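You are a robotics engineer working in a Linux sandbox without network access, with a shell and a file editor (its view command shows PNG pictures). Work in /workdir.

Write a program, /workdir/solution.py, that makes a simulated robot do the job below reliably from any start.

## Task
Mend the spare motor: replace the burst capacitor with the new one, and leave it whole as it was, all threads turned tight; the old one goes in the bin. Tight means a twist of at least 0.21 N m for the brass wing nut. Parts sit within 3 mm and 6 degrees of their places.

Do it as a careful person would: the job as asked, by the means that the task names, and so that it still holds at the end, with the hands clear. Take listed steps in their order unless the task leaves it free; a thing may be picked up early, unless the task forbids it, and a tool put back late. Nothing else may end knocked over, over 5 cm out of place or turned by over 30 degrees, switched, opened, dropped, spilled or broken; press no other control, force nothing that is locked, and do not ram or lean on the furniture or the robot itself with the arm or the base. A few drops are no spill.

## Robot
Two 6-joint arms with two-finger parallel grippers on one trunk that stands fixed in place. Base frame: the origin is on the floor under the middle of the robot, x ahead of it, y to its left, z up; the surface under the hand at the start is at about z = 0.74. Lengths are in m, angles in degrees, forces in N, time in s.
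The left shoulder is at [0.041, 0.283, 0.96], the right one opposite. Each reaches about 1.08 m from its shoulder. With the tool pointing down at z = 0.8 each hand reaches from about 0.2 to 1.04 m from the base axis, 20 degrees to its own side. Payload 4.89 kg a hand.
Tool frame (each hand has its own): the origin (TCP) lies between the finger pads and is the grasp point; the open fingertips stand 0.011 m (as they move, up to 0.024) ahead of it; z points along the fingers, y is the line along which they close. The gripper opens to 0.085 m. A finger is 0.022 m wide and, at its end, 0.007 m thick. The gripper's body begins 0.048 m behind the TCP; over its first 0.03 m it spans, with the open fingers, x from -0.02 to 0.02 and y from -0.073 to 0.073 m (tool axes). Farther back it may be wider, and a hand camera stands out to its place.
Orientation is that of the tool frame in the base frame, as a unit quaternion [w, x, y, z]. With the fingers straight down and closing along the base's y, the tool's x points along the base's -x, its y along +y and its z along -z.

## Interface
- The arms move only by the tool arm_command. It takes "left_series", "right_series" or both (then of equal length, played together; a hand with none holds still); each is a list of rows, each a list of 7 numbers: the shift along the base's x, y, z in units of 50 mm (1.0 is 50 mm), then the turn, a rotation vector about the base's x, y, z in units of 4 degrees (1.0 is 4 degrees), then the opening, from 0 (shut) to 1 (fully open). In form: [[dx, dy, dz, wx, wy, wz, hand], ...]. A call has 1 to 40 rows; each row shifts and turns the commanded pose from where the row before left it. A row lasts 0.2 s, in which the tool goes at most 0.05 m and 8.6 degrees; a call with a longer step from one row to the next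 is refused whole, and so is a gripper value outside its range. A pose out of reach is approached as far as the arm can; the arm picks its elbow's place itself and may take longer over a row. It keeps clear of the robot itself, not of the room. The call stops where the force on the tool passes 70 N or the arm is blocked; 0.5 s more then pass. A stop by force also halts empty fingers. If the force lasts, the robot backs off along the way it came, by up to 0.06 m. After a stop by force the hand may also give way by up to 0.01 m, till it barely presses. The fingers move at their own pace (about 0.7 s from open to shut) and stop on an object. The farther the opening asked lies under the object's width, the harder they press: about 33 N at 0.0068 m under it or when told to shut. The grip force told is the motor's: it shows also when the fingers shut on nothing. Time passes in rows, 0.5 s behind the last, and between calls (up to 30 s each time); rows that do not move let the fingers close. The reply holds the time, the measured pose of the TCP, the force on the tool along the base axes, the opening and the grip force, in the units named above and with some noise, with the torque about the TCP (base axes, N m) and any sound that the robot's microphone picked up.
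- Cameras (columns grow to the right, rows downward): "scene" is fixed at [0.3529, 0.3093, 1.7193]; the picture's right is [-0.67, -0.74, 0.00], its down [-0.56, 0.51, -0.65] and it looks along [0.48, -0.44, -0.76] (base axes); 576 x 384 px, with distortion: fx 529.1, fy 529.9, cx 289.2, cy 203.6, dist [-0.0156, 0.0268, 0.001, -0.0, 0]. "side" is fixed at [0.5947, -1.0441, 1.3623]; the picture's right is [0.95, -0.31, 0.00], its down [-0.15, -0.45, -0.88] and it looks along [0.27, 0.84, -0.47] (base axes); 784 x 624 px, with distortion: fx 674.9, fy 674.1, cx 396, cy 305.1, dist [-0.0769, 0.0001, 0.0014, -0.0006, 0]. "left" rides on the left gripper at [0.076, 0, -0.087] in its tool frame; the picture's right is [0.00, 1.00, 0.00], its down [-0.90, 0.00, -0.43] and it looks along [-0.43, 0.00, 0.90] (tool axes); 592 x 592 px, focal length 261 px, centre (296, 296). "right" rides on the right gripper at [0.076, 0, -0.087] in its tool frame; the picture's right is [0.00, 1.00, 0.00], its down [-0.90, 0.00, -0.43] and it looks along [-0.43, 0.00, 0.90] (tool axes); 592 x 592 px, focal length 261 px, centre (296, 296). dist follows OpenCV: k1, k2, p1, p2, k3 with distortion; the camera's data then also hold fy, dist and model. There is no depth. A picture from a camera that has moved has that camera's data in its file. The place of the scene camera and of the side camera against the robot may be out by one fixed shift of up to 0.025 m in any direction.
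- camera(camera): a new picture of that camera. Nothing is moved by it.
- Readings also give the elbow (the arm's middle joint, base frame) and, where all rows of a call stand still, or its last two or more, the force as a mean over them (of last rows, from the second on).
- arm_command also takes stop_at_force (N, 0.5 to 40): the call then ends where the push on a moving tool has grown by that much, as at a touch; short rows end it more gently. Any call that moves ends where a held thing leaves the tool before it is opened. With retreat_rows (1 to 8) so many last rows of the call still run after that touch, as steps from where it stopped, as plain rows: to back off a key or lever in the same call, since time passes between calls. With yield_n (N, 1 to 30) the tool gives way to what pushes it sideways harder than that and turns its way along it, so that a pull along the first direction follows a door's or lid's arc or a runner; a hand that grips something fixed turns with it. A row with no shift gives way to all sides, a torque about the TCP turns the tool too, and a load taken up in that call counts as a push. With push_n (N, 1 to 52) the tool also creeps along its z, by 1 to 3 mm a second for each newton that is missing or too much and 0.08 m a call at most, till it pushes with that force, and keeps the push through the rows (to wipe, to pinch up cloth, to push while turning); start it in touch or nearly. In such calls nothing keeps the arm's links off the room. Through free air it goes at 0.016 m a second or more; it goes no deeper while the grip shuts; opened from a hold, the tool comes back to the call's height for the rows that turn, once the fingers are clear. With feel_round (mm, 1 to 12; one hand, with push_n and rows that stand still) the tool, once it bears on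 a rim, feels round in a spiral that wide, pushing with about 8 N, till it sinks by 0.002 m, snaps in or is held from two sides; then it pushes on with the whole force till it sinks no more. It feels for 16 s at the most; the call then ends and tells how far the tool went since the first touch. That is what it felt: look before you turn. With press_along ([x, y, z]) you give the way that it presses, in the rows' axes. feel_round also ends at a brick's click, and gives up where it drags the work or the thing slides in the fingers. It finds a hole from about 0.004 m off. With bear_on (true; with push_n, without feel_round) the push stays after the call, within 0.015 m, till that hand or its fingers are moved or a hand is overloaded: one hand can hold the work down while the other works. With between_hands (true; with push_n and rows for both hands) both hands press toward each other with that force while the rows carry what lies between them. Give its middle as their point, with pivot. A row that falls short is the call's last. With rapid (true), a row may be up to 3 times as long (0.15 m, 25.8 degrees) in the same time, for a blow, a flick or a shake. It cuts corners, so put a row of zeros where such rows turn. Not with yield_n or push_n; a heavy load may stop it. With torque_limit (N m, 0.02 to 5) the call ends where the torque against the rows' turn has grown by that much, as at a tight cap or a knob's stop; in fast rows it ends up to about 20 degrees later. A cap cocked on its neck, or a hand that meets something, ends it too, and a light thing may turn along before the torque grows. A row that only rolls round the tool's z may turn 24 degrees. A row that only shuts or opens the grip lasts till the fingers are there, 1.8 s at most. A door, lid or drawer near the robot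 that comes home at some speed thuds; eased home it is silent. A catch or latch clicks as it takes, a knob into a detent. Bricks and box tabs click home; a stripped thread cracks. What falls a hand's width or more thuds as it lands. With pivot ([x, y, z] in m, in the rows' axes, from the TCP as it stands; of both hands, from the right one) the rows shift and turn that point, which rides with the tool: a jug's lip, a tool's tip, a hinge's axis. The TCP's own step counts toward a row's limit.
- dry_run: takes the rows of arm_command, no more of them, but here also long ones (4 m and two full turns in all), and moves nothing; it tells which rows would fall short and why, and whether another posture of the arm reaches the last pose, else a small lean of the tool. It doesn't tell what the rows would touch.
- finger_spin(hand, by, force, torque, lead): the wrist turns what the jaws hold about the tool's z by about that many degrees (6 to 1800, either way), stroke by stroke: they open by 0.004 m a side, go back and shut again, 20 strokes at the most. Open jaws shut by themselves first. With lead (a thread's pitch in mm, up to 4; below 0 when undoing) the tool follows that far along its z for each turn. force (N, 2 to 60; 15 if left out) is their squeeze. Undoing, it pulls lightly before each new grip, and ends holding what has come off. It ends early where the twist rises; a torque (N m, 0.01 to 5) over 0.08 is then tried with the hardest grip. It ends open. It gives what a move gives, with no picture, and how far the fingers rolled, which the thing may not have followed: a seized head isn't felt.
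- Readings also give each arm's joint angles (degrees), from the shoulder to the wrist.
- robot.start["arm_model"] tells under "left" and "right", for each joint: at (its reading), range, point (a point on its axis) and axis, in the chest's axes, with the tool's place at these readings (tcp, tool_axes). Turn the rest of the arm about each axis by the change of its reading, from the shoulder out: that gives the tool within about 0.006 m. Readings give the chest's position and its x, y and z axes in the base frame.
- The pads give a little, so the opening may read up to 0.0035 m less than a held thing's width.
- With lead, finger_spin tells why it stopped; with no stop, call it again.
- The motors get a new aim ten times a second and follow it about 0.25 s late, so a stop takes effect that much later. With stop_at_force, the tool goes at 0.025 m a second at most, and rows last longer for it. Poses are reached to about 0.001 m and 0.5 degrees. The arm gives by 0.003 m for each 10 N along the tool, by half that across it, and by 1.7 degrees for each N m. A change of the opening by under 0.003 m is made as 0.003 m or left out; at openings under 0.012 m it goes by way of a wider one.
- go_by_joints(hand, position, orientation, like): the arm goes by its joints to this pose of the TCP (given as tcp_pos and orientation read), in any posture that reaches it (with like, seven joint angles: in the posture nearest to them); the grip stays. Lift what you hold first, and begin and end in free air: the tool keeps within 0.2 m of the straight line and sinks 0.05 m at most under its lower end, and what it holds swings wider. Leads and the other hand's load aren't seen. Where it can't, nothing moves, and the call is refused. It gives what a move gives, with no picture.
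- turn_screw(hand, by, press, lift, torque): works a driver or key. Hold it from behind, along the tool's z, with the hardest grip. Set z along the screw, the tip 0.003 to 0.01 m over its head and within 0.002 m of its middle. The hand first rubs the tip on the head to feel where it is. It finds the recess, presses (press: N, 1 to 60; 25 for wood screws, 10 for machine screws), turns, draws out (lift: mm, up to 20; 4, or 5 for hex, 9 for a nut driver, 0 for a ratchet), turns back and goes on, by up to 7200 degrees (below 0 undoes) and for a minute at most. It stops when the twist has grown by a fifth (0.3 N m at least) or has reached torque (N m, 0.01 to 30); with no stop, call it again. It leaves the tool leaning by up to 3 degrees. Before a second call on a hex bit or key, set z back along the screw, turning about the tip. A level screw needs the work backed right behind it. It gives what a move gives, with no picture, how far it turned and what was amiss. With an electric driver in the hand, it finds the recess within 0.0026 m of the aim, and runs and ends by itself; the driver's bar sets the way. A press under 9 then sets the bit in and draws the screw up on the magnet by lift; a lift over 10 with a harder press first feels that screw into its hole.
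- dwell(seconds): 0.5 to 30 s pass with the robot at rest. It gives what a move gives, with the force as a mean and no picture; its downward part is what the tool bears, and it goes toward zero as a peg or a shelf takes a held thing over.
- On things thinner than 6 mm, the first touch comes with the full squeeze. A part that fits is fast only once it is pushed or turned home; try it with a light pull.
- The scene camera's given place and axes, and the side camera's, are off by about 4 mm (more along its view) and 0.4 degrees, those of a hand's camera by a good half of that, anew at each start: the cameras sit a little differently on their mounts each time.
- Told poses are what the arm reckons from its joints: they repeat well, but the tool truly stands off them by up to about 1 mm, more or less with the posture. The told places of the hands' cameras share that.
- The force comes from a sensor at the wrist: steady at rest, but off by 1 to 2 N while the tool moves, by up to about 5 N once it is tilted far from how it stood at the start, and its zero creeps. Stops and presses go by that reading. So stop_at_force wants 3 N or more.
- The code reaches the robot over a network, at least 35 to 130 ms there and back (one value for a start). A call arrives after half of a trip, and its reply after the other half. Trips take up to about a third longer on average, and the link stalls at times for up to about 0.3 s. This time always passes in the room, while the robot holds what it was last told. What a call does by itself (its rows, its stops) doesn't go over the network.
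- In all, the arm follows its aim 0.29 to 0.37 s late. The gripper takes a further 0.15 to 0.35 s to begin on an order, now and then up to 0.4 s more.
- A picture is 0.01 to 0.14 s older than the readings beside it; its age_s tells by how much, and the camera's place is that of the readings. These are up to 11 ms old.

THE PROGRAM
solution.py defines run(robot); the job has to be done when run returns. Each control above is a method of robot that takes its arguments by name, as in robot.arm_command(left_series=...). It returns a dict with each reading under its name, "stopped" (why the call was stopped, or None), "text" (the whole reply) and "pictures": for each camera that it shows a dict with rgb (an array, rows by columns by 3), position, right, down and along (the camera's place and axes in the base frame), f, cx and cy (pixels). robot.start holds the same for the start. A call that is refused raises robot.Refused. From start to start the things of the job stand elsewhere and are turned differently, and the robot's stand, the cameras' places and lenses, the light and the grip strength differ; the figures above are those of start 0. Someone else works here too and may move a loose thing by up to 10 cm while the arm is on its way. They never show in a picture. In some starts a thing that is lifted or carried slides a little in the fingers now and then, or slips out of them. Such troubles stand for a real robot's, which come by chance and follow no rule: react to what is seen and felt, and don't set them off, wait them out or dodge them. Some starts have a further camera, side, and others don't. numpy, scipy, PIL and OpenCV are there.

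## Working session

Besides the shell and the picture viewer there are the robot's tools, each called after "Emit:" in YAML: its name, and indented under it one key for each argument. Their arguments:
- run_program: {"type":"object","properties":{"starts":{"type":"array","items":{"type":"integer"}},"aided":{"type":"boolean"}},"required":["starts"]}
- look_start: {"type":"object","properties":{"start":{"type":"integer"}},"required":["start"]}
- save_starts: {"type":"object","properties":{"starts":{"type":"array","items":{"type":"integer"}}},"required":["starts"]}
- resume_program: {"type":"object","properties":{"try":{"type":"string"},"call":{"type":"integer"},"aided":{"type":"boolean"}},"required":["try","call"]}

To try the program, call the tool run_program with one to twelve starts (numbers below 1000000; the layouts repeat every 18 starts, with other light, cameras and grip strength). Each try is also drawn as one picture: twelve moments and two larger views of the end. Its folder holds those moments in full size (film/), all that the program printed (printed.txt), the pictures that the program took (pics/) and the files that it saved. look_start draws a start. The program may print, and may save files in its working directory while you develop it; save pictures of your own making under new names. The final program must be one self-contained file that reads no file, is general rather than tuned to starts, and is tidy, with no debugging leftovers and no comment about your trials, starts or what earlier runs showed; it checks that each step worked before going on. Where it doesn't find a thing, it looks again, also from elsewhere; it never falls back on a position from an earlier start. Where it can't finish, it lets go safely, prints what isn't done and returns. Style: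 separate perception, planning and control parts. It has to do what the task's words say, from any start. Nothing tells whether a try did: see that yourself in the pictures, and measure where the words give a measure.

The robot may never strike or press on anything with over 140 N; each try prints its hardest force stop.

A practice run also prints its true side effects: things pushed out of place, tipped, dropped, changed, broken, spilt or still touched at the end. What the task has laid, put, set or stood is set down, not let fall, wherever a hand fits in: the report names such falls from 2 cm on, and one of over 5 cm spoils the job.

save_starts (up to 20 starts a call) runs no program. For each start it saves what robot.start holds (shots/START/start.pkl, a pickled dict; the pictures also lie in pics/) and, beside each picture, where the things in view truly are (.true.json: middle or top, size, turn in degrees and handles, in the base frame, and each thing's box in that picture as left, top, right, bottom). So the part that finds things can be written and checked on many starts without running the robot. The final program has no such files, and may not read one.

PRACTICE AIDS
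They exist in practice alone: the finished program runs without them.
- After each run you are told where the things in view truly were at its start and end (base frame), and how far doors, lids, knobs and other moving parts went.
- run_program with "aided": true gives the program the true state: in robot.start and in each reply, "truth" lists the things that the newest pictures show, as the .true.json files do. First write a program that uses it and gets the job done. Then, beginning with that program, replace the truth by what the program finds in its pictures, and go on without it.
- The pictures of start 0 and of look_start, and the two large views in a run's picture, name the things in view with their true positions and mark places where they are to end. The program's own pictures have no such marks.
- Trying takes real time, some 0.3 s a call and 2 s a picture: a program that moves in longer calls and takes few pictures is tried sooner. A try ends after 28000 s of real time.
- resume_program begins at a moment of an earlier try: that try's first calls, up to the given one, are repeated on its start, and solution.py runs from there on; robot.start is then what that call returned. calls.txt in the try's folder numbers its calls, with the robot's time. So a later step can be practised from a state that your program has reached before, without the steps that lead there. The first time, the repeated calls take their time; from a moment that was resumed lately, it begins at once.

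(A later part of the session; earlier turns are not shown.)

```bash
cd /workdir && cat src/e_plan.py
```

```text
# ======================================================================================
# Planning: reach, clearance, grasps and places
# ======================================================================================

FULL_OPENING = 0.085


class Reach:
    """What one arm can reach, from its joint model."""

    def __init__(self, start, side):
        model = start["arm_model"][side]
        point, axis, tcp = np.array(model["point"]), np.array(model["axis"]), np.array(model["tcp"])
        across = axis[1] * np.sign(axis[1][1])
        in_plane = np.eye(3) - np.outer(across, across)
        self.shoulder = np.array(start["chest position"]) + (*point[0][:2], point[1][2])
        self.side = np.sign(self.shoulder[1])
        self.span = sum(np.linalg.norm(in_plane @ (point[b] - point[a])) for a, b in ((1, 3), (3, 4)))
        back = ((tcp - point[5]) @ axis[6]) * axis[6]
        wrist, self.tool_length = tcp - back, np.linalg.norm(back)
        self.sideways = (wrist - point[0]) @ across
        self.wrist_length = np.linalg.norm(in_plane @ (wrist - point[4]))

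    def bearing(self, tool):
        """The direction in which the arm stretches; the wrist's roll is counted from it."""
        wrist = place(tool) - self.tool_length * tool[:3, 2] - self.shoulder
        return np.degrees(np.arctan2(wrist[1], wrist[0]) - np.arcsin(self.sideways / np.hypot(*wrist[:2])))

    def wrist_joints(self, tool):
        """The places of the wrist's three housings, from the forearm to the hand."""
        left = spin(z=self.bearing(tool))[:3, 1]
        outward = np.cross(tool[:3, 2], left)
        last = place(tool) - self.tool_length * tool[:3, 2]
        middle = last - self.wrist_length * outward / np.linalg.norm(outward)
        return np.array([middle - self.sideways * left, middle, last])

    def spare(self, tool):
        """How much farther the arm could stretch."""
        return self.span - np.linalg.norm(self.wrist_joints(tool)[0] - self.shoulder)

    def wrist_room(self, poses, obstacles):
        """How clear the wrist keeps of the obstacles; 1 is clear enough."""
        return clearance(np.vstack([self.wrist_joints(tool) for tool in poses]), [np.eye(4)], obstacles) / 0.06

    def roll(self, tool):
        return wrap(lean_and_yaw(tool)[1] - self.bearing(tool))

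    def allows(self, tool, margin=2 * MM):
        """Whether a pose is in reach, with the camera well clear of the forearm and the wrist of the other arm."""
        sideways = tool[:3, 2] @ spin(z=self.bearing(tool))[:3, 1]
        across = -self.side * self.wrist_joints(tool)[:, 1]
        return self.spare(tool) >= margin and abs(self.roll(tool)) < 165 and abs(sideways) < 0.6 and across.max() < 0.33

    def eased(self, tool, margin=4 * MM):
        """The pose, with the fingers leaning outward as far as it takes to reach it."""
        left = spin(z=self.bearing(tool))[:3, 1]
        for lean in range(0, 41):
            leaning = pose(place(tool), (spin(*(-lean * left)) @ tool)[:3, :3])
            if self.spare(leaning) >= margin:
                break
        return leaning

    def between(self, a, b, stride, turn):
        """Even steps from one pose to another, rolling the way that the wrist allows."""
        ends = [np.r_[place(p), lean_and_yaw(p)[0], self.bearing(p) + self.roll(p)] for p in (a, b)]
        way = ends[1] - ends[0]
        count = int(np.ceil(max(np.linalg.norm(way[:3]) / stride,
                                (np.linalg.norm(way[3:6]) + abs(way[6])) / turn, 1)))
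        states = ends[0] + np.arange(1, count + 1)[:, None] / count * way
        return [pose(s[:3]) @ spin(*s[3:6]) @ spin(z=s[6]) @ FINGERS_DOWN for s in states]


def lean_and_yaw(tool):
    """A tool's orientation as a turn about the vertical and then a lean, a rotation vector."""
    level = tool @ FINGERS_DOWN
    axis = np.cross([0, 0, 1], level[:3, 2])
    lean = axis / (np.linalg.norm(axis) + 1e-12) * tilt(level)
    return lean, heading(spin(*-lean) @ level)


def tool_down(xyz, yaw=0.0, lean=0.0):
    """Fingers down; at yaw 0 the camera is on the robot's side, and lean points them away from it."""
    return upright(xyz, yaw) @ spin(y=-lean) @ FINGERS_DOWN


def backed_off(tool, distance):
    """A tool's pose, drawn straight up, or back along the fingers if they lean far."""
    return raised(tool, distance) if tilt(tool) > 150 else tool @ shift(z=-distance)


def skin(blocks, step=9 * MM):
    """Points on the surfaces of some blocks."""
    points = []
    for block in blocks:
        axes = [np.linspace(a, b, int(np.ceil(abs(b - a) / step)) + 1) for a, b in zip(block.low, block.high)]
        grid = np.array(list(itertools.product(*axes)))
        if block.is_round:
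            middle, radius = (block.low + block.high)[:2] / 2, (block.high - block.low)[0] / 2
            out = grid[:, :2] - middle
            grid[:, :2] = middle + out * np.minimum(1, radius / (np.linalg.norm(out, axis=1, keepdims=True) + 1e-9))
        points.append(grid[block.distance(grid) > -1e-6])
    return np.vstack(points)


@functools.lru_cache(maxsize=None)
def hand_skin(opening):
    half, tip = opening / 2, finger_tip(opening)
    blocks = [Block((-0.02, -0.04, -0.08), (0.02, 0.04, -0.048)),
              Block.column(0.04, -0.2, -0.075),
              Block((-0.057, -0.02, -0.125), (-0.04, 0.02, -0.085)),
              Block((0.05, -0.025, -0.125), (0.1, 0.025, -0.07))]
    for side in (-1, 1):
        blocks += [Block((-0.011, side * half, tip - 0.038), (0.011, side * (half + 0.008), tip)),
                   Block((-0.008, side * half, tip - 0.038), (0.008, side * (half + 0.015), tip - 0.008)),
                   Block((-0.02, side * half, -0.05), (0.02, side * (half + 0.031), tip - 0.037)),
                   Block((-0.02, side * 0.04, -0.11), (0.02, side * (0.064 + 0.2 * half), -0.048))]
    return skin(blocks)


def clearance(points, poses, obstacles):
    """The least distance between a body, at any of some poses, and the obstacles; up to 6 cm."""
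    world = np.vstack([apply(p, points) for p in poses])
    hull = corners(world.min(0), world.max(0))
    least = 0.06
    for where, block in obstacles:
        local = apply(inverse(where), hull)
        if np.maximum(local.min(0) - block.high, block.low - local.max(0)).max() < least:
            least = min(least, block.distance(apply(inverse(where), world)).min())
    return least


def low_stops(reach, track, is_clear, step=6 * MM):
    """Waypoints over a track of poses, in level runs that are as low as the hand is clear."""
    def at(tool, level):
        return reach.eased(raised(tool, level - tool[2, 3]))

    legs = [reach.between(a, b, 0.012, 8) for a, b in zip(track, track[1:])]
    tools, bends = sum(legs, track[:1]), np.cumsum([len(leg) for leg in legs])
    levels, level = [], track[0][2, 3]
    for tool in tools:
        while level < track[0][2, 3] + 0.25 and not is_clear(at(tool, level)):
            level += step
        while is_clear(at(tool, level - step)):
            level -= step
        levels.append(level)
    levels[0], levels[-1] = max(levels[0], track[0][2, 3]), max(levels[-1], track[-1][2, 3])
    runs = ndimage.minimum_filter1d(ndimage.maximum_filter1d(np.maximum(levels[1:], levels[:-1]), 9), 5)
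    stops = [at(tools[0], runs[0])]
    for k in range(1, len(runs)):
        if abs(runs[k] - runs[k - 1]) > MM:
            stops += [at(tools[k], runs[k - 1]), at(tools[k], runs[k])]
        elif k in bends:
            stops.append(at(tools[k], runs[k]))
    return stops + [at(tools[-1], runs[-1]), track[-1]]


class Bench:
    """Where everything is, as far as is known, and the plans that follow from that."""

    def __init__(self, unit, things):
        self.unit, self.things = unit, things
        self.free_table = None

    @property
    def table_z(self):
        return self.unit[2, 3]

    @property
    def ground(self):
        return [(self.unit, block) for block in GROUND]

    def obstacles(self, without=(), leads=True, ground=True):
        found = [(self.unit, block) for block in MOTOR_BLOCKS + (GROUND if ground else [])]
        if self.free_table:
            found.append((self.free_table.back @ spin(y=34), Block((0, -0.15, 0), (0.3, 0.34, 0.33))))
        for thing in self.things:
            if thing.pose is not None and thing not in without:
                found += [(thing.pose, block) for block in thing.part.blocks]
                if leads and thing.part is TERMINAL and not thing.at_home:
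                    found.append((self.unit, lead_block(thing.side)))
        return found

    def surfaces(self, thing):
        """The level tops that a loose thing can rest on, as (pose, block) pairs."""
        found = self.ground
        for other in self.things:
            if other.pose is not None and other is not thing and thing.part not in (HOOD, BIN):
                if other.part is BIN:
                    found.append((other.pose, Block((-0.07, -0.06, 0), (0.07, 0.06, BIN_FLOOR))))
                elif other.part is HOOD and thing.part is NUT:
                    found.append((other.pose, HOOD.blocks[0]))
                elif other.part is CAPACITOR and thing.part is TERMINAL and other.at_home:
                    found.append((other.pose, CAPACITOR.blocks[0]))
        return found

    def levels(self, thing, point, spans=(0, 0)):
        """The heights of the surfaces within these spans of a point, the highest first."""
        found = set()
        for where, block in self.surfaces(thing):
            local = apply(inverse(where), point)
            if block.distance(np.array([[*local[:2], block.high[2]]]))[0] <= np.hypot(*spans):
                found.add(where[2, 3] + block.high[2])
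        return sorted(found, reverse=True) or [self.table_z]

    def has_room(self, thing, where):
        """Whether a pose is not taken by something else; the bin may have anything in it."""
        without = self.things if thing.part is BIN else [thing]
        return clearance(middle_of(thing.look)[None], [where], self.obstacles(without, leads=False)) > 2 * MM

    def can_rest(self, thing, where, level):
        """Whether a pose on that level is free and has a surface under it."""
        return level in self.levels(thing, apply(where, middle_of(thing.look)), (5 * MM, 5 * MM)) and self.has_room(thing, where)

    def seat_is_open(self, thing):
        """Whether a thing has a seat, with nothing else on it."""
        return thing.home is not None and not any(
            other is not thing and other.at_home and gap(other.home, thing.home)[0] < 5 * MM for other in self.things)

    def viewpoint(self, reach, target, distance, yaw=0.0, aside=12.0):
        """A clear hand pose that shows the target from that far at least, by that angle off the fingers."""
        for farther in np.arange(0, 0.3, 0.015):
            tool = viewpoint(reach, target, distance + farther, yaw, aside)
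            if clearance(hand_skin(FULL_OPENING), [tool], self.obstacles()) > 0.02:
                break
        return tool

    def route(self, reach, start, goal, opening, load=None):
        """Waypoints from one hovering pose to another. Also tells if they leave ample room."""
        body, carried = hand_skin(round(opening, 3)), []
        if load:
            carried = [load.thing]
            body = np.vstack([body, apply(load.grip, skin(load.thing.part.blocks))])
        obstacles, has_lead = self.obstacles(carried), bool(load) and load.thing.part is TERMINAL
        ways = [(0.018, stops) for stops in self.high_ways(reach, start, goal, has_lead)]
        if load and not has_lead:
            ways[:0] = [(0.012, stops) for stops in self.low_ways(reach, start, goal, load, body, obstacles)]
        at_ends = clearance(body, [start, goal], obstacles)
        best = (-1.0, None)
        for margin, stops in ways:
            legs = [reach.between(a, b, 0.012, 8) for a, b in zip([start] + stops, stops)]
            across = sum(legs[1:-1], stops[:1])
            score = min(clearance(body, across, obstacles) / margin, reach.wrist_room(across[::3], obstacles),
                        1 + (clearance(body, legs[0] + legs[-1], obstacles) - min(at_ends - MM, 0.012)) / 0.012)
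            if score >= 1:
                return stops, clearance(body, [goal], self.obstacles(carried, leads=False)) > 2 * MM
            best = max(best, (score, stops), key=lambda option: option[0])
        if best[0] < 0.3:
            raise Trouble("no clear way for the hand")
        return best[1], False

    def high_ways(self, reach, start, goal, has_lead):
        """Ways that go up, across at one level and down, the shortest first. A load's lead holds it back."""
        front, level = -self.unit[:3, 0], max(start[2, 3], goal[2, 3])
        rises, detours, options = np.arange(0, 0.2, 0.02), (0, 0.085, 0.13), []
        if has_lead:
            rises, detours = rises[rises <= max(self.table_z + 0.19 - level, 0)], (0,)
        for rise, out, back in itertools.product(rises, detours, detours):
            first, last = (raised(p, level + rise - p[2, 3]) for p in (start, goal))
            stops = [first, *(shift(*way * front) @ p for way, p in ((out, first), (back, last)) if way), last]
            stops = [reach.eased(p) for p in stops]
            leaning = max(gap(stops[0], first)[1], gap(stops[-1], last)[1])
            options.append((rise + 0.55 * (out + back) + 0.004 * leaning, stops + [goal]))
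        return [stops for _, stops in sorted(options, key=lambda option: option[0])]

    def low_ways(self, reach, start, goal, load, body, obstacles):
        """Ways, straight or by the front of the board, on which a load cannot fall far; the lowest first."""
        def height(tool):
            return apply(tool @ load.grip, load.thing.look.shape.corners)[:, 2].min() - self.table_z

        def is_clear(tool):
            return height(tool) > load.thing.part.carry_height - 2 * MM and clearance(body, [tool], obstacles) > 0.014

        tracks, options = [[start, goal]], []
        for lane, width in itertools.product((-0.1, -0.12, -0.14), (0.19, 0.25)) if gap(start, goal)[0] > 0.1 else ():
            ends = apply(inverse(self.unit), [place(start), place(goal)]).clip((-1, -width, 0), (lane, width, 1))
            tracks.append([start, pose(apply(self.unit, ends[0]), start[:3, :3]), pose(apply(self.unit, ends[1]), goal[:3, :3]), goal])
        for track in tracks:
            stops = low_stops(reach, track, is_clear)
            options.append((sum(gap(a, b)[0] * (height(a) + height(b) + 0.02) for a, b in zip([start] + stops, stops)), stops))
        return [stops for _, stops in sorted(options, key=lambda option: option[0])]

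    def in_bin(self, where):
        """Whether a pose lies within the bin's walls."""
        return any((np.abs(apply(inverse(thing.pose), place(where))) < (0.075, 0.065, BIN_HEIGHT)).all()
                   for thing in self.things if thing.part is BIN and thing.pose is not None)

    def is_on_table(self, thing):
        """Whether a thing rests on the table, out of the way of the work on the unit."""
        outline = apply(thing.pose, thing.look.shape.corners)
        near = clearance(outline, [np.eye(4)], [(self.unit, block) for block in (BOARD, TERMINAL_ROOM)])
        return outline[:, 2].min() < self.table_z + 3 * MM and near > 0.01

    def neighbour(self, thing):
        """The nearest thing that crowds this one and can be moved; None if there is none."""
        outline = skin(thing.part.blocks)
        rooms = {other: clearance(outline, [thing.pose], [(other.pose, block) for block in other.part.blocks])
                 for other in self.things if other.part in (NUT, HOOD, CAPACITOR) and other is not thing
                 and other.pose is not None and not other.at_home and not self.in_bin(other.pose)}
        return min((other for other in rooms if rooms[other] < 0.05), key=rooms.get, default=None)

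    def lift(self, thing, where):
        """How far a thing has to rise straight up from that pose to be free."""
        if thing.home is not None and np.hypot(*(where - thing.home)[:2, 3]) < 5 * MM:
            return max(thing.home[2, 3] + thing.part.depth + 6 * MM - where[2, 3], 0.0)
        return BIN_HEIGHT + 6 * MM if self.in_bin(where) else 0.02

    def grasp_cost(self, reach, thing, grasp, where):
        """How awkward it is to hold a thing so at that place, and to come and go."""
        tool, part = where @ grasp, thing.part
        ends = [tool, raised(tool, self.lift(thing, where))]
        if not reach.allows(ends[0]) or not reach.allows(ends[1], -MM):
            return np.inf
        body, way = hand_skin(part.opening), list(ends)
        if tilt(tool) <= 150:
            way += [backed_off(tool, 0.02)] + [raised(backed_off(tool, 0.04), height) for height in np.arange(0, 0.15, 0.02)]
        others = self.obstacles([thing] + [t for t in self.things if t.part is part is TERMINAL], ground=False)
        room, headroom = clearance(body, way, others), clearance(body, [tool], self.ground)
        if room < part.least_room or headroom < 0.5 * MM or reach.wrist_room(way, others + self.ground) < 1:
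            return np.inf
        spare = min(reach.spare(p) for p in ends)
        tightness = max(0, 0.015 - room) + max(0, 0.003 - headroom) + max(0, 0.015 - spare) + max(0, 0.15 - spare) / 50
        return tightness / MM + max(0, abs(reach.roll(tool)) - 100) / 20

    def choose_goal(self, reach, thing, grasp, goals, limit=np.inf):
        """The cost and pose of the goal that suits a grasp best. goals are (cost, pose) pairs."""
        best = (limit, None)
        for cost, goal in sorted(goals, key=lambda option: option[0]):
            if cost < best[0]:
                cost += self.grasp_cost(reach, thing, grasp, goal)
                if cost < best[0]:
                    best = (cost, goal)
        return best

    def choose_grasp(self, reaches, thing, goals):
        """The hand, the grasp and the goal that suit taking an upright thing best; None if none does."""
        where, best = gripped_pose(thing), (np.inf, None)
        for side, reach in reaches.items():
            for cost, grasp in thing.part.grasps():
                if cost < best[0]:
                    cost += self.grasp_cost(reach, thing, grasp, where)
                    extra, goal = self.choose_goal(reach, thing, grasp, goals, best[0] - cost)
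                    if goal is not None:
                        best = (cost + extra, (side, grasp, goal))
        return best[1]

    def choose_pinch(self, reaches, thing):
        """The hand and the grasp that get a thing best from how it lies to a free place; None if none does."""
        options = [(cost + min([np.inf] + [extra for extra, _ in releases(thing, grasp)]), grasp)
                   for cost, grasp in pinches(thing)]
        plans = []
        for cost, grasp in sorted(options, key=lambda option: option[0]):
            if np.isinf(cost) or len(plans) >= 40:
                break
            plans += [(cost + extra, side, grasp) for side, reach in reaches.items()
                      for extra in [self.grasp_cost(reach, thing, grasp, thing.pose)] if extra < np.inf]
        best = (np.inf, None)
        for cost, side, grasp in sorted(plans, key=lambda plan: plan[0])[:12]:
            release = min(extra for extra, _ in releases(thing, grasp))
            extra, where = self.free_place(reaches[side], thing, grasp, best[0] - cost + release)
            if where is not None:
                best = (cost - release + extra, (side, grasp))
        return best[1]

    def free_place(self, reach, thing, grasp, limit=np.inf):
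        """The cost and pose of the best place to leave a thing for a while, held with that grasp."""
        best = (limit, None)
        for cost, turn in releases(thing, grasp):
            if thing.part is TERMINAL:
                best = self.board_place(reach, thing, grasp, turn, cost, best)
                continue
            for yaw in (0, 45, -45, 90, -90, 135, -135):
                lie = spin(z=yaw - lean_and_yaw(turn @ grasp)[1]) @ turn
                awry = abs(yaw) + (thing.part is HOOD) * abs(wrap(heading(lie) - heading(thing.home)))
                top_to_unit = max(0, lie[:3, 2] @ self.unit[:3, 0]) * (tilt(lie) > 65)
                best = self.table_place(reach, thing, grasp, lie, cost + awry / 15 + 20 * top_to_unit, best)
        return best

    def table_place(self, reach, thing, grasp, turn, base_cost, best):
        """The cost and pose of the best place on the table for a thing turned so, if it beats the best so far."""
        outline, body = skin(thing.part.blocks), hand_skin(thing.part.opening)
        others = self.obstacles([thing], ground=False) + self.ground[1:]
        spots = apply(self.unit, grid((0.15, 0.36, 0), 0.012) + (-0.05, -0.06, 0))
        ways = np.linalg.norm(spots - place(thing.home), axis=1)
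        for k in np.argsort(ways):
            cost = base_cost + 60 * ways[k]
            if cost >= best[0]:
                break
            if self.free_table.room(spots[k:k + 1]) < 0.02:
                continue
            where = shift(*spots[k]) @ turn
            tool, border = where @ grasp, self.free_table.room(apply(where, outline))
            way = [tool, raised(tool, 0.05), backed_off(tool, 0.04)]
            cost += 2 * max(0, 0.04 - border) / MM
            if border < 0.012 or cost >= best[0] or not reach.allows(way[1], 0.02):
                continue
            room = clearance(outline, [where], others + [(self.unit, TERMINAL_ROOM)])
            cost += max(0, 0.045 - room) / MM
            if room > 0.012 and cost < best[0] and reach.wrist_room(way, others + self.ground) >= 1:
                hand_room = clearance(body, way, others)
                cost += max(0, 0.035 - hand_room) / MM
                if hand_room > 0.012 and cost < best[0]:
                    best = (cost, where)
        return best

    def board_place(self, reach, terminal, grasp, turn, base_cost, best):
        """As table_place, for a terminal. Its lead must not wind up, and lying it is best got at in front."""
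        spots = self.board_places(terminal, (15,))[-1:] if tilt(turn) > 65 else self.board_places(terminal, range(-60, 91, 15))
        goals = [(base_cost + cost, spot @ turn) for cost, spot in spots
                 if abs(reach.roll(spot @ turn @ grasp) - reach.roll(terminal.pose @ grasp)) < 180]
        return min(best, self.choose_goal(reach, terminal, grasp, goals, best[0]), key=lambda option: option[0])

    def board_places(self, terminal, twists=(0,)):
        """Where a terminal can stand on the board beside its post, twisted so far from how its lead wants it."""
        return [(cost + abs(twist) / 8, self.unit @ upright((x, terminal.side * 0.13, BOARD_TOP), terminal.side * (twist - 15)))
                for cost, x in ((0, 0.015), (3, 0.0), (8, -0.01), (20, -0.025)) for twist in twists]

    def lead_route(self, terminal, goal):
        """Poses that take a terminal to over a goal, passing behind the post as its lead does."""
        start, end = ((inverse(self.unit) @ p)[:2, 3] * (1, terminal.side) for p in (terminal.pose, goal))
        passes = [point for point in ((0.035, 0.03), (0.035, 0.09)) if (point[1] - start[1]) * (point[1] - end[1]) < 0]
        if not passes:
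            return []
        return [self.unit @ upright((x, terminal.side * out, TERMINAL_SEAT + np.interp(out, (0.09, 0.13), (0.035, 0.015))),
                                    terminal.side * np.interp(out, (0.03, 0.13), (0, -15)))
                for x, out in [start, *(passes if start[1] < end[1] else passes[::-1]), end]]

    def beneath(self, thing):
        """Where a thing comes to rest if it drops straight down."""
        if thing.at_home:
            return thing.home if thing.part is not NUT else thing.pose
        return upright((*place(thing.pose)[:2], self.levels(thing, place(thing.pose))[0]), heading(thing.pose))


def pinches(thing):
    """(cost, pose of the tool in the part's frame) for the ways to pinch a thing as it lies, with the jaws level."""
    part, where = thing.part, thing.pose
    if tilt(where) > 20:
        yaw, turns = np.degrees(np.arctan2(where[1, 2], where[0, 2])), (0, 180)
    else:
        yaw, turns = heading(where), (0, 180, 90, -90)
    ways = [(0, point, turn) for point in part.pinches for turn in turns]
    if part is NUT:     # it fits between the jaws whichever way they are turned
        ways += [(60 + abs(wrap(turn, 90)) / 3, middle_of(thing.look), turn) for turn in range(0, 360, 30)]
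    body, own = hand_skin(part.opening), [(np.eye(4), block) for block in part.blocks]
    for (cost, point, turn), lean in itertools.product(ways, range(-70, 71, 10)):
        aim = inverse(where) @ tool_down(apply(where, point), yaw + turn, lean)
        for inset, aside in np.array(list(itertools.product((1.5, 3, 5, 8, 12), (0, 4, -4, 7, -7)))) * MM:
            grasp = aim @ shift(aside, 0, inset - finger_tip(0.6 * part.opening))
            if inset < 2 * part.bite and clearance(body, [grasp], own) > 2 * MM:
                shallow = max(0, 1 - min(inset, 0.011 - abs(aside)) / part.bite)
                yield cost + 12 * shallow + max(0, abs(lean) - 30) / 4, grasp


def releases(thing, grasp):
    """(cost, pose over the origin) for the ways to let go of a thing.

    It is nearly upright if the hand can lean that far, else on its side or leaning so that it settles
    there, and it may have a few millimetres to sink where the fingertips come down first.
    """
    angle, options = tilt(thing.pose), []
    for goal in [*range(0, thing.part.steady + 1, 5), 90, min(angle, 150)]:
        where = resting(thing.look, spin(*tipping_axis(thing.pose) * goal), (0, 0, 0))
        lean = 180 - tilt(where @ grasp)
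        sink = max(0, MM - apply(where @ grasp, hand_skin(thing.part.opening))[:, 2].min())
        if goal <= angle and lean < 72 and sink < 8 * MM:
            fallen = 0 if goal <= 65 else 30 if goal == 90 < angle else 50
            options.append((goal / 3 + fallen + max(0, lean - 40) / 4 + 4 * sink / MM, raised(where, sink)))
    return options


def gripped_pose(thing):
    """The pose that a thing takes when the jaws close on it: they straighten a leaning terminal."""
    if thing.part is not TERMINAL or thing.at_home or thing.has_fallen:
        return thing.pose
    where, look = thing.pose, thing.look
    turn = pose(rot=where[:3, :3]) @ spin(y=np.degrees(np.arctan2(where[2, 0], where[2, 2])))
    level = apply(where, look.shape.corners)[:, 2].min()
    return resting(look, turn, (*apply(where, middle_of(look))[:2], level))


def has_slid(grip, load):
    """Whether a load lies notably otherwise in the fingers than with that grip."""
    point = (0, 0, load.thing.part.grip_height)
    return np.linalg.norm(apply(grip, point) - apply(load.grip, point)) > 2.5 * MM or tilt(inverse(grip) @ load.grip) > 4


def rest_pose(reach, swing=40):
    """Where a hand waits, with its arm folded and swung that far outward."""
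    return upright(reach.shoulder, reach.side * swing) @ tool_down((0.44, -0.09 * reach.side, 0.16))


def bin_places(bin_pose):
    """Where a capacitor can stand in the bin, as (cost, pose) pairs."""
    offsets = [(0, 0), (0.025, 0), (-0.025, 0), (0, 0.018), (0, -0.018)]
    return [(150 * np.hypot(x, y) + abs(yaw) / 90, upright(apply(bin_pose, (x, y, BIN_FLOOR)), yaw))
            for x, y in offsets for yaw in (0, 45, -45, 90, -90)]


def viewpoint(reach, target, distance, yaw, aside):
    """A hand pose that shows the target from that far, by that angle off the fingers."""
    tool = tool_down((0, 0, 0), yaw)
    for _ in range(4):
        camera = pose(rot=tool[:3, :3]) @ CAMERA_MOUNT @ spin(x=aside)
        tool = reach.eased(pose(target - apply(camera, (0, 0, distance)), tool[:3, :3]), 0.01)
    return tool
```

```bash
cd /workdir && cat dev/hooks.py dev/stub.py dev/mk.py dev/lg.sh dev/data.py dev/show.py build.sh; cat src/c_models.py
```

```text
# ---- development hooks ----
import pickle,sys,traceback,time as _time
np.set_printoptions(suppress=True,linewidth=220)
_LOG=open('log.txt','w'); _N=[0]; _JOB=[None]
def log(*a): print(*a,file=_LOG,flush=True)
def _v(p): return None if p is None else f"{np.round(place(p)*1000,1)} y{heading(p):.1f} t{tilt(p):.0f}"
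def _who():
    f=sys._getframe(2); names=[]; thing=None
    while f:
        n=f.f_code.co_name
        if n not in ('<lambda>','run','play','move','go','<module>','_command','<listcomp>','_play','f') and 'self' in f.f_locals and isinstance(f.f_locals['self'],(Worker,Hand)): names.append(n)
        t=f.f_locals.get('thing') or f.f_locals.get('nut') or f.f_locals.get('terminal') or f.f_locals.get('new')
        if thing is None and isinstance(t,Thing): thing=t
        f=f.f_back
    return names[::-1],thing
_cmd0=Hand._command
def _cmd(self,steps,**o):
    n=len(self.heard); r=_cmd0(self,steps,**o); R=self.reading; s=self.side; l,y=lean_and_yaw(self.pose)
    h=f"h={((self.pose@self.load.grip)[2,3]-self.load.thing.home[2,3])*1000:.1f}" if self.load else ''
    log(f"{R['time']:.0f} {s[0]} {'>'.join(_who()[0])} p={np.round(place(self.pose)*1000,1)} e={np.round((place(self.pose)-place(self.aim))*1000,1)} yaw={y:.1f} lean={np.round(l[:2],1)} F={R[s+'_wrist_force']} Mz={self.twist} w={self.width*1000:.1f} {h}",self.heard[n:] or '',(r or '').split('hand): ')[-1][:60])
    return r
Hand._command=_cmd
_look0=Hand.look
class _Tap:
    def __init__(s,robot): s.robot=robot
    def camera(s,**k): s.reply=s.robot.camera(**k); return s.reply
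def _look(self):
    robot=self.robot; self.robot=tap=_Tap(robot)
    try: v=_look0(self)
    finally: self.robot=robot
    v.truth=tap.reply.get('truth') or []
    names,thing=_who(); thing=self.load.thing if self.load else thing; B=_JOB[0].bench
    names=[n for n in names if n!='views_of']
    _N[0]+=1; v.name=name=f"{_N[0]:03d}_{self.side[0]}_{'-'.join(names[:1]+names[1:][-1:])}"
    cv2.imwrite('v'+name+'.png',v.rgb[:,:,::-1])
    pickle.dump(dict(f=v.focal,tool=v.tool,opening=v.opening,side=self.side,truth=v.truth,names=names,time=self.reading['time'],mount=self.mount,
        thing=thing and thing.name,guess=thing and thing.pose,grip=self.load and self.load.grip,
        known={t.name:t.pose for t in B.things} if B else None,homes={t.name:t.home for t in B.things} if B else None,astray=thing and thing.astray,unit=B and B.unit),open('v'+name+'.pkl','wb'))
    log('  LOOK',name,thing and thing.name,[(t.get('centre',t.get('top')),t.get('yaw'),t.get('tilt')) for t in v.truth if thing and tname(thing) in t['name'] and 'leaflet' not in t['name']] or '')
    return v
Hand.look=_look
_init0=Job.__init__
def _init(self,robot): _JOB[0]=self; _init0(self,robot)
Job.__init__=_init
_tinit=Trouble.__init__
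def _trouble(self,*a): log('  TROUBLE',*a); print('  trouble:',str(a[0])[:110],round(max(h.reading['time'] for h in _JOB[0].hands.values()))); _tinit(self,*a)
Trouble.__init__=_trouble
_S=[]
def _wrap(name,show):
    f=globals()[name]
    def g(*a,**k):
        t0=_time.process_time(); r=f(*a,**k); show(r,_time.process_time()-t0,*a,**k); return r
    globals()[name]=g
def _err(thing,views,r):
    p=r is not None and truth_of(thing,views,r)
    if p is None or p is False: return ''
    d=apply(r,middle_of(thing.look))-apply(p,middle_of(thing.look))
    return f"ERR {np.round(d*1000,1)} {wrap(heading(r)-heading(p),thing.look.period):.1f}"
def _scores(): s=[round(float(x),2) for x in _S]; _S.clear(); return s
_wrap('search',lambda r,t,*a,**k:_S.append(r[1]))
_wrap('find',lambda r,t,thing,views,b,c,sp:log('  find',thing.name,sp,_v(r),sorted(_scores())[::-1][:4],f'{t:.1f}s',_err(thing,views,r)))
_wrap('adjusted',lambda r,t,thing,views,*a,**k:log('  adjusted',thing.name,_v(r),_scores(),f'{t:.1f}s',_err(thing,views,r)))
_wrap('held',lambda r,t,load,view:log('  held',load.thing.name,np.round((place(r)-place(load.grip))*1000,1),round(gap(r,load.grip)[1],1),_scores(),f'{t:.1f}s',_err(load.thing,[view],view.tool@r)))
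_wrap('find_unit',lambda r,t,views:log('  unit',_v(r),_scores(),f'{t:.1f}s'))
_wrap('find_mount',lambda r,t,view:log('  mount',r is not None and np.round(place(r)*1000,1)))
_wrap('find_cast',lambda r,t,view:log('  cast',np.round(r,3)))
_wrap('turned_to_key',lambda r,t,*a:log('  key',_v(r[0]),round(r[1],2)))
_attempt0=attempt
def attempt(job,action,troubles):
    try: r=_attempt0(job,action,troubles)
    except Exception: log(traceback.format_exc()); raise
    return r

# ---- state saving, resuming and practice drops ----
RESUME=None; DROPS={}; SEED=0; LAST=99; _CALLS=[0]; _STEP=[0]; _DROPPED={}; _TRY={}
class _Count:
    def __init__(s,robot): s._r=robot; s.start=robot.start; s.Refused=robot.Refused
    def __getattr__(s,n):
        f=getattr(s._r,n)
        def g(**k):
            r=f(**k); _CALLS[0]+=1; return r
        return g
_steps0=Job.steps
def _steps(self):
    first=0
    if RESUME:
        import base64,zlib
        d=pickle.loads(zlib.decompress(base64.b64decode(RESUME))); first=d['step']; _CALLS[0]=d['call']
        self.set_up(d['unit']); ft=self.bench.free_table=FreeTable.__new__(FreeTable); ft.__dict__.update(d['free'])
        if not hasattr(ft,'back'): ft.back=ft.corner@shift(0.49,0.1)
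        for t in self.bench.things: t.pose,t.home,t.astray=d['things'][t.name]
        for s,h in self.hands.items(): h.mount=d['mounts'][s]; h.cast=d.get('casts',{}).get(s,h.cast); h.opening=d['openings'][s]
        self.hand=self.hands[d['side']]
    def saving(k,text,action):
        def f():
            _TRY[k]=_TRY.get(k,-1)+1; _STEP[0]=k; n=k+20*_TRY[k]; log('STEP',k,text,'call',_CALLS[0],'state',n)
            if k>1: pickle.dump(dict(step=k,call=_CALLS[0],unit=self.bench.unit,free=self.bench.free_table.__dict__,things={t.name:(t.pose,t.home,t.astray) for t in self.bench.things},
                    mounts={s:h.mount for s,h in self.hands.items()},casts={s:h.cast for s,h in self.hands.items()},openings={s:h.opening for s,h in self.hands.items()},side=self.hand.side),open(f'state{n:02d}.pk','wb'))
            action()
        return text,f
    return [saving(k,*s) for k,s in enumerate(_steps0(self))][first:LAST+1]
Job.steps=_steps
_run0=run; _RNG=[None]; _PLAN=[None]
def run(robot):
    _RNG[0]=np.random.default_rng([SEED,int(abs(sum(robot.start['right_tcp_pos']))*1e4),int(robot.start['pictures']['left']['rgb'].sum()%99991) if 'left' in robot.start.get('pictures',{}) else 0])
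    _run0(_Count(robot))
_play0=Hand.play
def _play(self,steps,rest=0,**o):
    steps=list(steps); names=_who()[0]; k=_STEP[0]
    if self.load and not o and 'bring' in names and 'creep' not in names and 'recover' not in names and len(steps)>3 and _DROPPED.get(k,0)<DROPS.get(k,0) and self.load.thing.name in STEP_THING.get(k,self.load.thing.name) and 'move_aside' not in names:
        _DROPPED[k]=_DROPPED.get(k,0)+1; n=int((FRACS.pop(0) if FRACS else _RNG[0].random())*len(steps))
        w=self.width+0.008; n and _play0(self,steps[:n]); _play0(self,[w,None,None,None,None]); log('  DROP',self.load.thing.name,_v(self.pose@self.load.grip),f'row {n}/{len(steps)}','unit frame',np.round(apply(inverse(_JOB[0].bench.unit),place(self.pose@self.load.grip))*1000))
        print('  drop',self.load.thing.name,np.round(apply(inverse(_JOB[0].bench.unit),place(self.pose@self.load.grip))*1000))
        _play0(self,[0.0],1); return _play0(self,steps[n:],rest)
    return _play0(self,steps,rest,**o)
STEP_THING={5:'right terminal',6:'left terminal'}; FRACS=[]
Hand.play=_play
_route0=Bench.route
def _route(self,*a,**k):
    r=_route0(self,*a,**k)
    if not r[1]: log('  TIGHT route')
    return r
Bench.route=_route

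# ---- truth stubs ----
TN={NUT:'wing nut',HOOD:'hood',BIN:'scrap tray'}
def tname(thing):
    if thing.part is TERMINAL: return ('green' if thing.side<0 else 'black')+' push-on'
    return TN.get(thing.part,thing.name)
def tpose(t):
    n=t['name']
    if 'tray' in n: return upright(np.array(t['top'])-(0,0,BIN_FLOOR),t['yaw'])
    c=np.array(t['centre']); h=t['size'][2]
    if 'nut' in n: return upright(c-(0,0,h/2),t['yaw'])
    p=upright(c-(0,0,h/2),t['yaw']+90)
    return p@shift(x=0.002) if 'capacitor' in n else p
def truth_of(thing,views,near=None):
    near=thing.pose if near is None else near
    for v in views[::-1]:
        c=[tpose(t) for t in v.truth if tname(thing) in t['name'] and 'leaflet' not in t['name']]
        if c:
            p=min(c,key=lambda p:0 if near is None else gap(p,near)[0])
            if thing.part is NUT and near is not None and abs(wrap(heading(p)-heading(near)))>90: p=p@spin(z=180)
            return p
"""mk.py [RUN STEP] 'settings' : dev build with settings, optionally resuming RUN at STEP"""
import sys,pickle,zlib,base64,os
a=sys.argv[1:]; out=a[-1]+'\n'
if len(a)==3:
    raw=open(f'/workdir/runs/{a[0]}/state{int(a[1]):02d}.pk','rb').read()
    out+=f'RESUME={base64.b64encode(zlib.compress(raw))!r}\n'; print('try',a[0],'call',pickle.loads(raw)['call'])
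open('/workdir/dev/extra.py','w').write(out); os.system('/workdir/build.sh dev dev/extra.py')
#!/bin/bash
# lg.sh RUN PATTERN N : short log from the first match on
awk "/$2/{f=1} f" /workdir/runs/$1/log.txt | grep -v "travel p=\|run_down\|tighten p=\|unscrew" | sed -E 's/ e=\[[^]]*\]//; s/Mz=[-0-9.]+ //; s/the force on the tool changed.*/TOUCH/; s/(fit_nut|make_ready|move_aside)>//g' | cut -c1-${4:-190} | head -${3:-40}
exec(open('/workdir/dev/common.py').read())
exec(open('/workdir/dev/stub.py').read())
def runs(pat): return sorted(r for r in glob.glob(f'/workdir/runs/{pat}_start*') if glob.glob(r+'/v001*.pkl'))
RUNS=runs('01[5-7]')
def raw(f,mount=CAMERA_MOUNT,cast=(0,0)):
    d=pickle.load(open(f,'rb')); im=cv2.imread(f[:-3]+'png')[:,:,::-1]
    v=View(dict(rgb=im,f=d['f'],cx=296,cy=296),d['tool'],mount,d['opening'],cast)
    v.truth=d['truth']; v.d=d; v.name=f.split('/')[-2]+'/'+f.split('/')[-1][:-4]; return v
_M={}
def mounts(run):
    c=run+'/mounts.pkl'
    if run not in _M:
        if not os.path.exists(c):
            m={}
            for f in sorted(glob.glob(run+'/v00[12]*.pkl')):
                v=raw(f); m[v.d['side']]=find_mount(v)
            pickle.dump(m,open(c,'wb'))
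        _M[run]=pickle.load(open(c,'rb'))
    return _M[run]
def load(f):
    d=pickle.load(open(f,'rb')); return raw(f,d['mount'] if 'homes' in d else mounts(os.path.dirname(f))[d['side']],cast_of(os.path.dirname(f),d['side']) if BALANCE[0] else (0,0))
BALANCE=[True]
@functools.lru_cache(None)
def cast_of(run,side):
    c=sorted(glob.glob(f"/workdir/runs/*_{run.split('_')[-1]}/v00*_{side[0]}_find_motor-cal*.pkl"))
    return tuple(find_cast(raw(c[-1]))) if c else (0,0)
def files(run,pat,thing=None):
    fs=sorted(glob.glob(run+'/v'+pat+'.pkl'))
    return [f for f in fs if thing is None or thing in (pickle.load(open(f,'rb'))['thing'] or '')]
def true(v,name,near=None):
    c=[t for t in v.truth if name in t['name'] and 'leaflet' not in t['name'] and 'lead' not in t['name']]
    if not c: return None
    t=min(c,key=lambda t:0 if near is None else gap(tpose(t),near)[0]); v.t=t
    return tpose(t)
def job_of(v):
    j=Job.__new__(Job); j.nuts={}; j.terminals={}; j.set_up(v.d['unit'])
    for t in j.bench.things:
        t.pose=v.d['known'][t.name]
        if 'homes' in v.d: t.home=v.d['homes'][t.name]
    j.by={t.name:t for t in j.bench.things}; j.thing=j.by.get(v.d['thing'])
    if j.thing: j.thing.astray=bool(v.d.get('astray'))
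    return j
exec(open('/workdir/dev/data.py').read())
# show.py RUN n1 n2 ... : crops around the middle of these views
run='/workdir/runs/'+sys.argv[1]; ims=[];L=[]
for n in sys.argv[2:]:
    f=glob.glob(f'{run}/v{int(n):03d}*.png')[0]; im=cv2.imread(f)[60:420,116:476]
    ims.append(cv2.resize((255*(im/255.)**0.8).astype(np.uint8),(600,600),interpolation=cv2.INTER_CUBIC)); L.append(os.path.basename(f))
sheet(ims,min(3,len(ims)),'a',labels=L)
#!/bin/bash
# build.sh [stub|dev|final]
cd /workdir
case $1 in

dev) cat src/[a-y]_*.py dev/stub.py dev/hooks.py $2 > solution.py;;
*) cat src/[a-y]_*.py > solution.py;;
esac
python -m py_compile solution.py && wc -l solution.py

# ======================================================================================
# Perception: what the parts look like
# ======================================================================================

PAD_LINES = [((-10.7, 42.6, -20), (-10.7, 42.6, 7)), ((-7, 42.6, 10.7), (7, 42.6, 10.7)),
             ((10.7, 44.2, -25), (10.7, 44.2, 7)), ((10.7, 49.6, -25), (10.7, 49.6, 7)),
             ((10.7, 44, 8), (10.7, 49, 8)), ((10.7, 45, -26.25), (10.7, 49.5, -26.25))]
OPEN_PADS = Shape([], [np.array(ends) * (1, side, 1) for ends in PAD_LINES for side in (-1, 1)], step=0.8)

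WING = [(4, 2), (11, 4.4), (14.5, 14.8), (12.8, 17.4), (11.5, 17.6), (8.5, 16.5), (4.7, 7)]
NUT_SHAPE = Shape(
    solids=[lathe((6.5, 0), (6.5, 7.7), sides=24)]
    + [[(side * x, y, z) for x, z in WING for y in (-1.5, 1.5)] for side in (-1, 1)],
    marks=loop(circle(3.2, 7.7, sides=16)),
    core=[*circle(4.8, 6, sides=8), *((side * x, 0, z) for side in (-1, 1) for x, z in ((8, 6), (10, 10), (12, 14)))],
    step=1)
HOOD_SHAPE = Shape(
    solids=[corners((-31.8, -73.8, 34), (32, 73.8, 42)), corners((-32, -73.8, 0), (-29, 73.8, 41.8)),
            *(corners((-31.8, side * 71, 0), (31.8, side * 74, 41.8)) for side in (-1, 1)),
            lathe((8.4, 42), (8.4, 50)), lathe((11.8, 50), (11.8, 63.5), (9, 66.3))],
    marks=loop(circle(3.6, 42, y=-56, sides=12)) + loop(circle(3.6, 42, y=56, sides=12))
    + loop([(-32, -35.6, 7.7), (-32, 35.6, 7.7), (-32, 35.6, 28.8), (-32, -35.6, 28.8)]),
    core=list(itertools.product((-26, 26), (-68, -42, 42, 68), (8, 39))), step=2)
TERMINAL_SHAPE = Shape(
    solids=[bevelled((-5.2, -6, 0), (5.2, 6, 26), 1.3), lathe((2.6, 5), (2.6, 10), x=6, sides=12)[:, ::-1]],
    core=[*itertools.product((-3.3, 3.3), (-4, 4), (2.5, 9, 16, 23)), (8, 0, 6), (12, 0, 6)], step=1)
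CAPACITOR_SHAPE = Shape(
    solids=[lathe((21, 0), (22.5, 2), (22.5, 86), (19.6, 88)), corners((-26.1, -2.8, 3.3), (-22, 2.8, 26.6)),
            corners((-0.4, 9, 88), (0.4, 15, 96.5)), corners((-0.4, -15, 88), (0.4, -9, 96.5))],
    marks=loop(circle(17.2, 88, sides=64)), core=lathe((17, 8), (17, 45), (17, 84), sides=6))
BIN_SHAPE = Shape(
    solids=[[(a * (x + dx), b * (y + dy), z) for x, y, z in ((71, 61, 0), (75, 65, 50))
             for dx, dy in ((0, -9), (-2.6, -2.6), (-9, 0)) for a in (-1, 1) for b in (-1, 1)]],
    core=list(itertools.product((-64, -30, 30, 64), (-54, 0, 54), (10, 46))), step=4)


# Colours are functions of log(red / green), log(blue / green) and log(green), positive where they apply.

BROWN = (0.14, -0.15)


def brass(red, blue, level):
    glare = level + blue - 5.42
    return np.maximum(np.minimum(-blue - 0.33, 0.55 - red), glare)


def green(red, blue, level):
    return -red - 0.12


def black(red, blue, level):
    return np.maximum(0.24 - (red - blue), (4.0 - level) / 4)


def grey(red, blue, level):
    return 0.19 - (red - blue)


def grey_or_rust(red, blue, level):
    return np.maximum(black(red, blue, level), -blue - 0.25)


def yellow(red, blue, level):
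    return -blue - 0.55


def hood_paint(red, blue, level):
    return np.maximum(np.minimum(0.05 - red, -0.03 - red - blue), yellow(red, blue, level))


def bin_paint(red, blue, level):
    return red - 0.47


def shows_label(view, hood):
    label = grid((0, 0.03, 0.006), 0.006) + (-0.032, 0, 0.018)
    return view.likeness(view.project(apply(hood, label)), yellow).mean() > 0.5


def shows_lid(view, capacitor):
    """The lid is much darker than its rim, while the foot is even."""
    lid, rim = (sample(view.level, view.project(apply(capacitor, lathe(*((radius, 0.088) for radius in radii)))))
                for radii in ((0.005, 0.011), (0.0185, 0.02)))
    return np.median(lid) < np.median(rim) - 0.4


# A mark tells one side of a part from the opposite one; flip swaps the two.
Mark = namedtuple("Mark", "shows normal flip")
HOOD_LABEL = Mark(shows_label, (-1, 0, 0), spin(z=180))
CAPACITOR_LID = Mark(shows_lid, (0, 0, 1), shift(z=0.088) @ spin(x=180))

# period is the turn after which a part looks the same, and turn and step tell how finely to search
# for it. falls are the ways in which it can lie when it has fallen over, give or take sway.
Look = namedtuple("Look", "shape colour period turn step falls sway mark", defaults=[(), 0, None])
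NUT_LOOK = Look(NUT_SHAPE, brass, 180, 6, MM,
                [spin(x=90) @ spin(z=roll) for roll in range(-20, 21, 10)] + [spin(x=116), spin(x=179)])
HOOD_LOOK = Look(HOOD_SHAPE, hood_paint, 360, 4, 2.5 * MM,
                 [spin(y=angle) for angle in (-133, -90, 90, 133)] + [spin(x=angle) for angle in (-163, -90, 90, 163)], 10, HOOD_LABEL)
GREEN_TERMINAL_LOOK = Look(TERMINAL_SHAPE, green, 360, 20, 1.2 * MM, sway=10)
BLACK_TERMINAL_LOOK = GREEN_TERMINAL_LOOK._replace(colour=black)
NEW_CAPACITOR_LOOK = Look(CAPACITOR_SHAPE, grey, 360, 360, 1.5 * MM, [spin(y=90)], 10, CAPACITOR_LID)
OLD_CAPACITOR_LOOK = NEW_CAPACITOR_LOOK._replace(colour=grey_or_rust)
BIN_LOOK = Look(BIN_SHAPE, bin_paint, 180, 5, 3 * MM)
```

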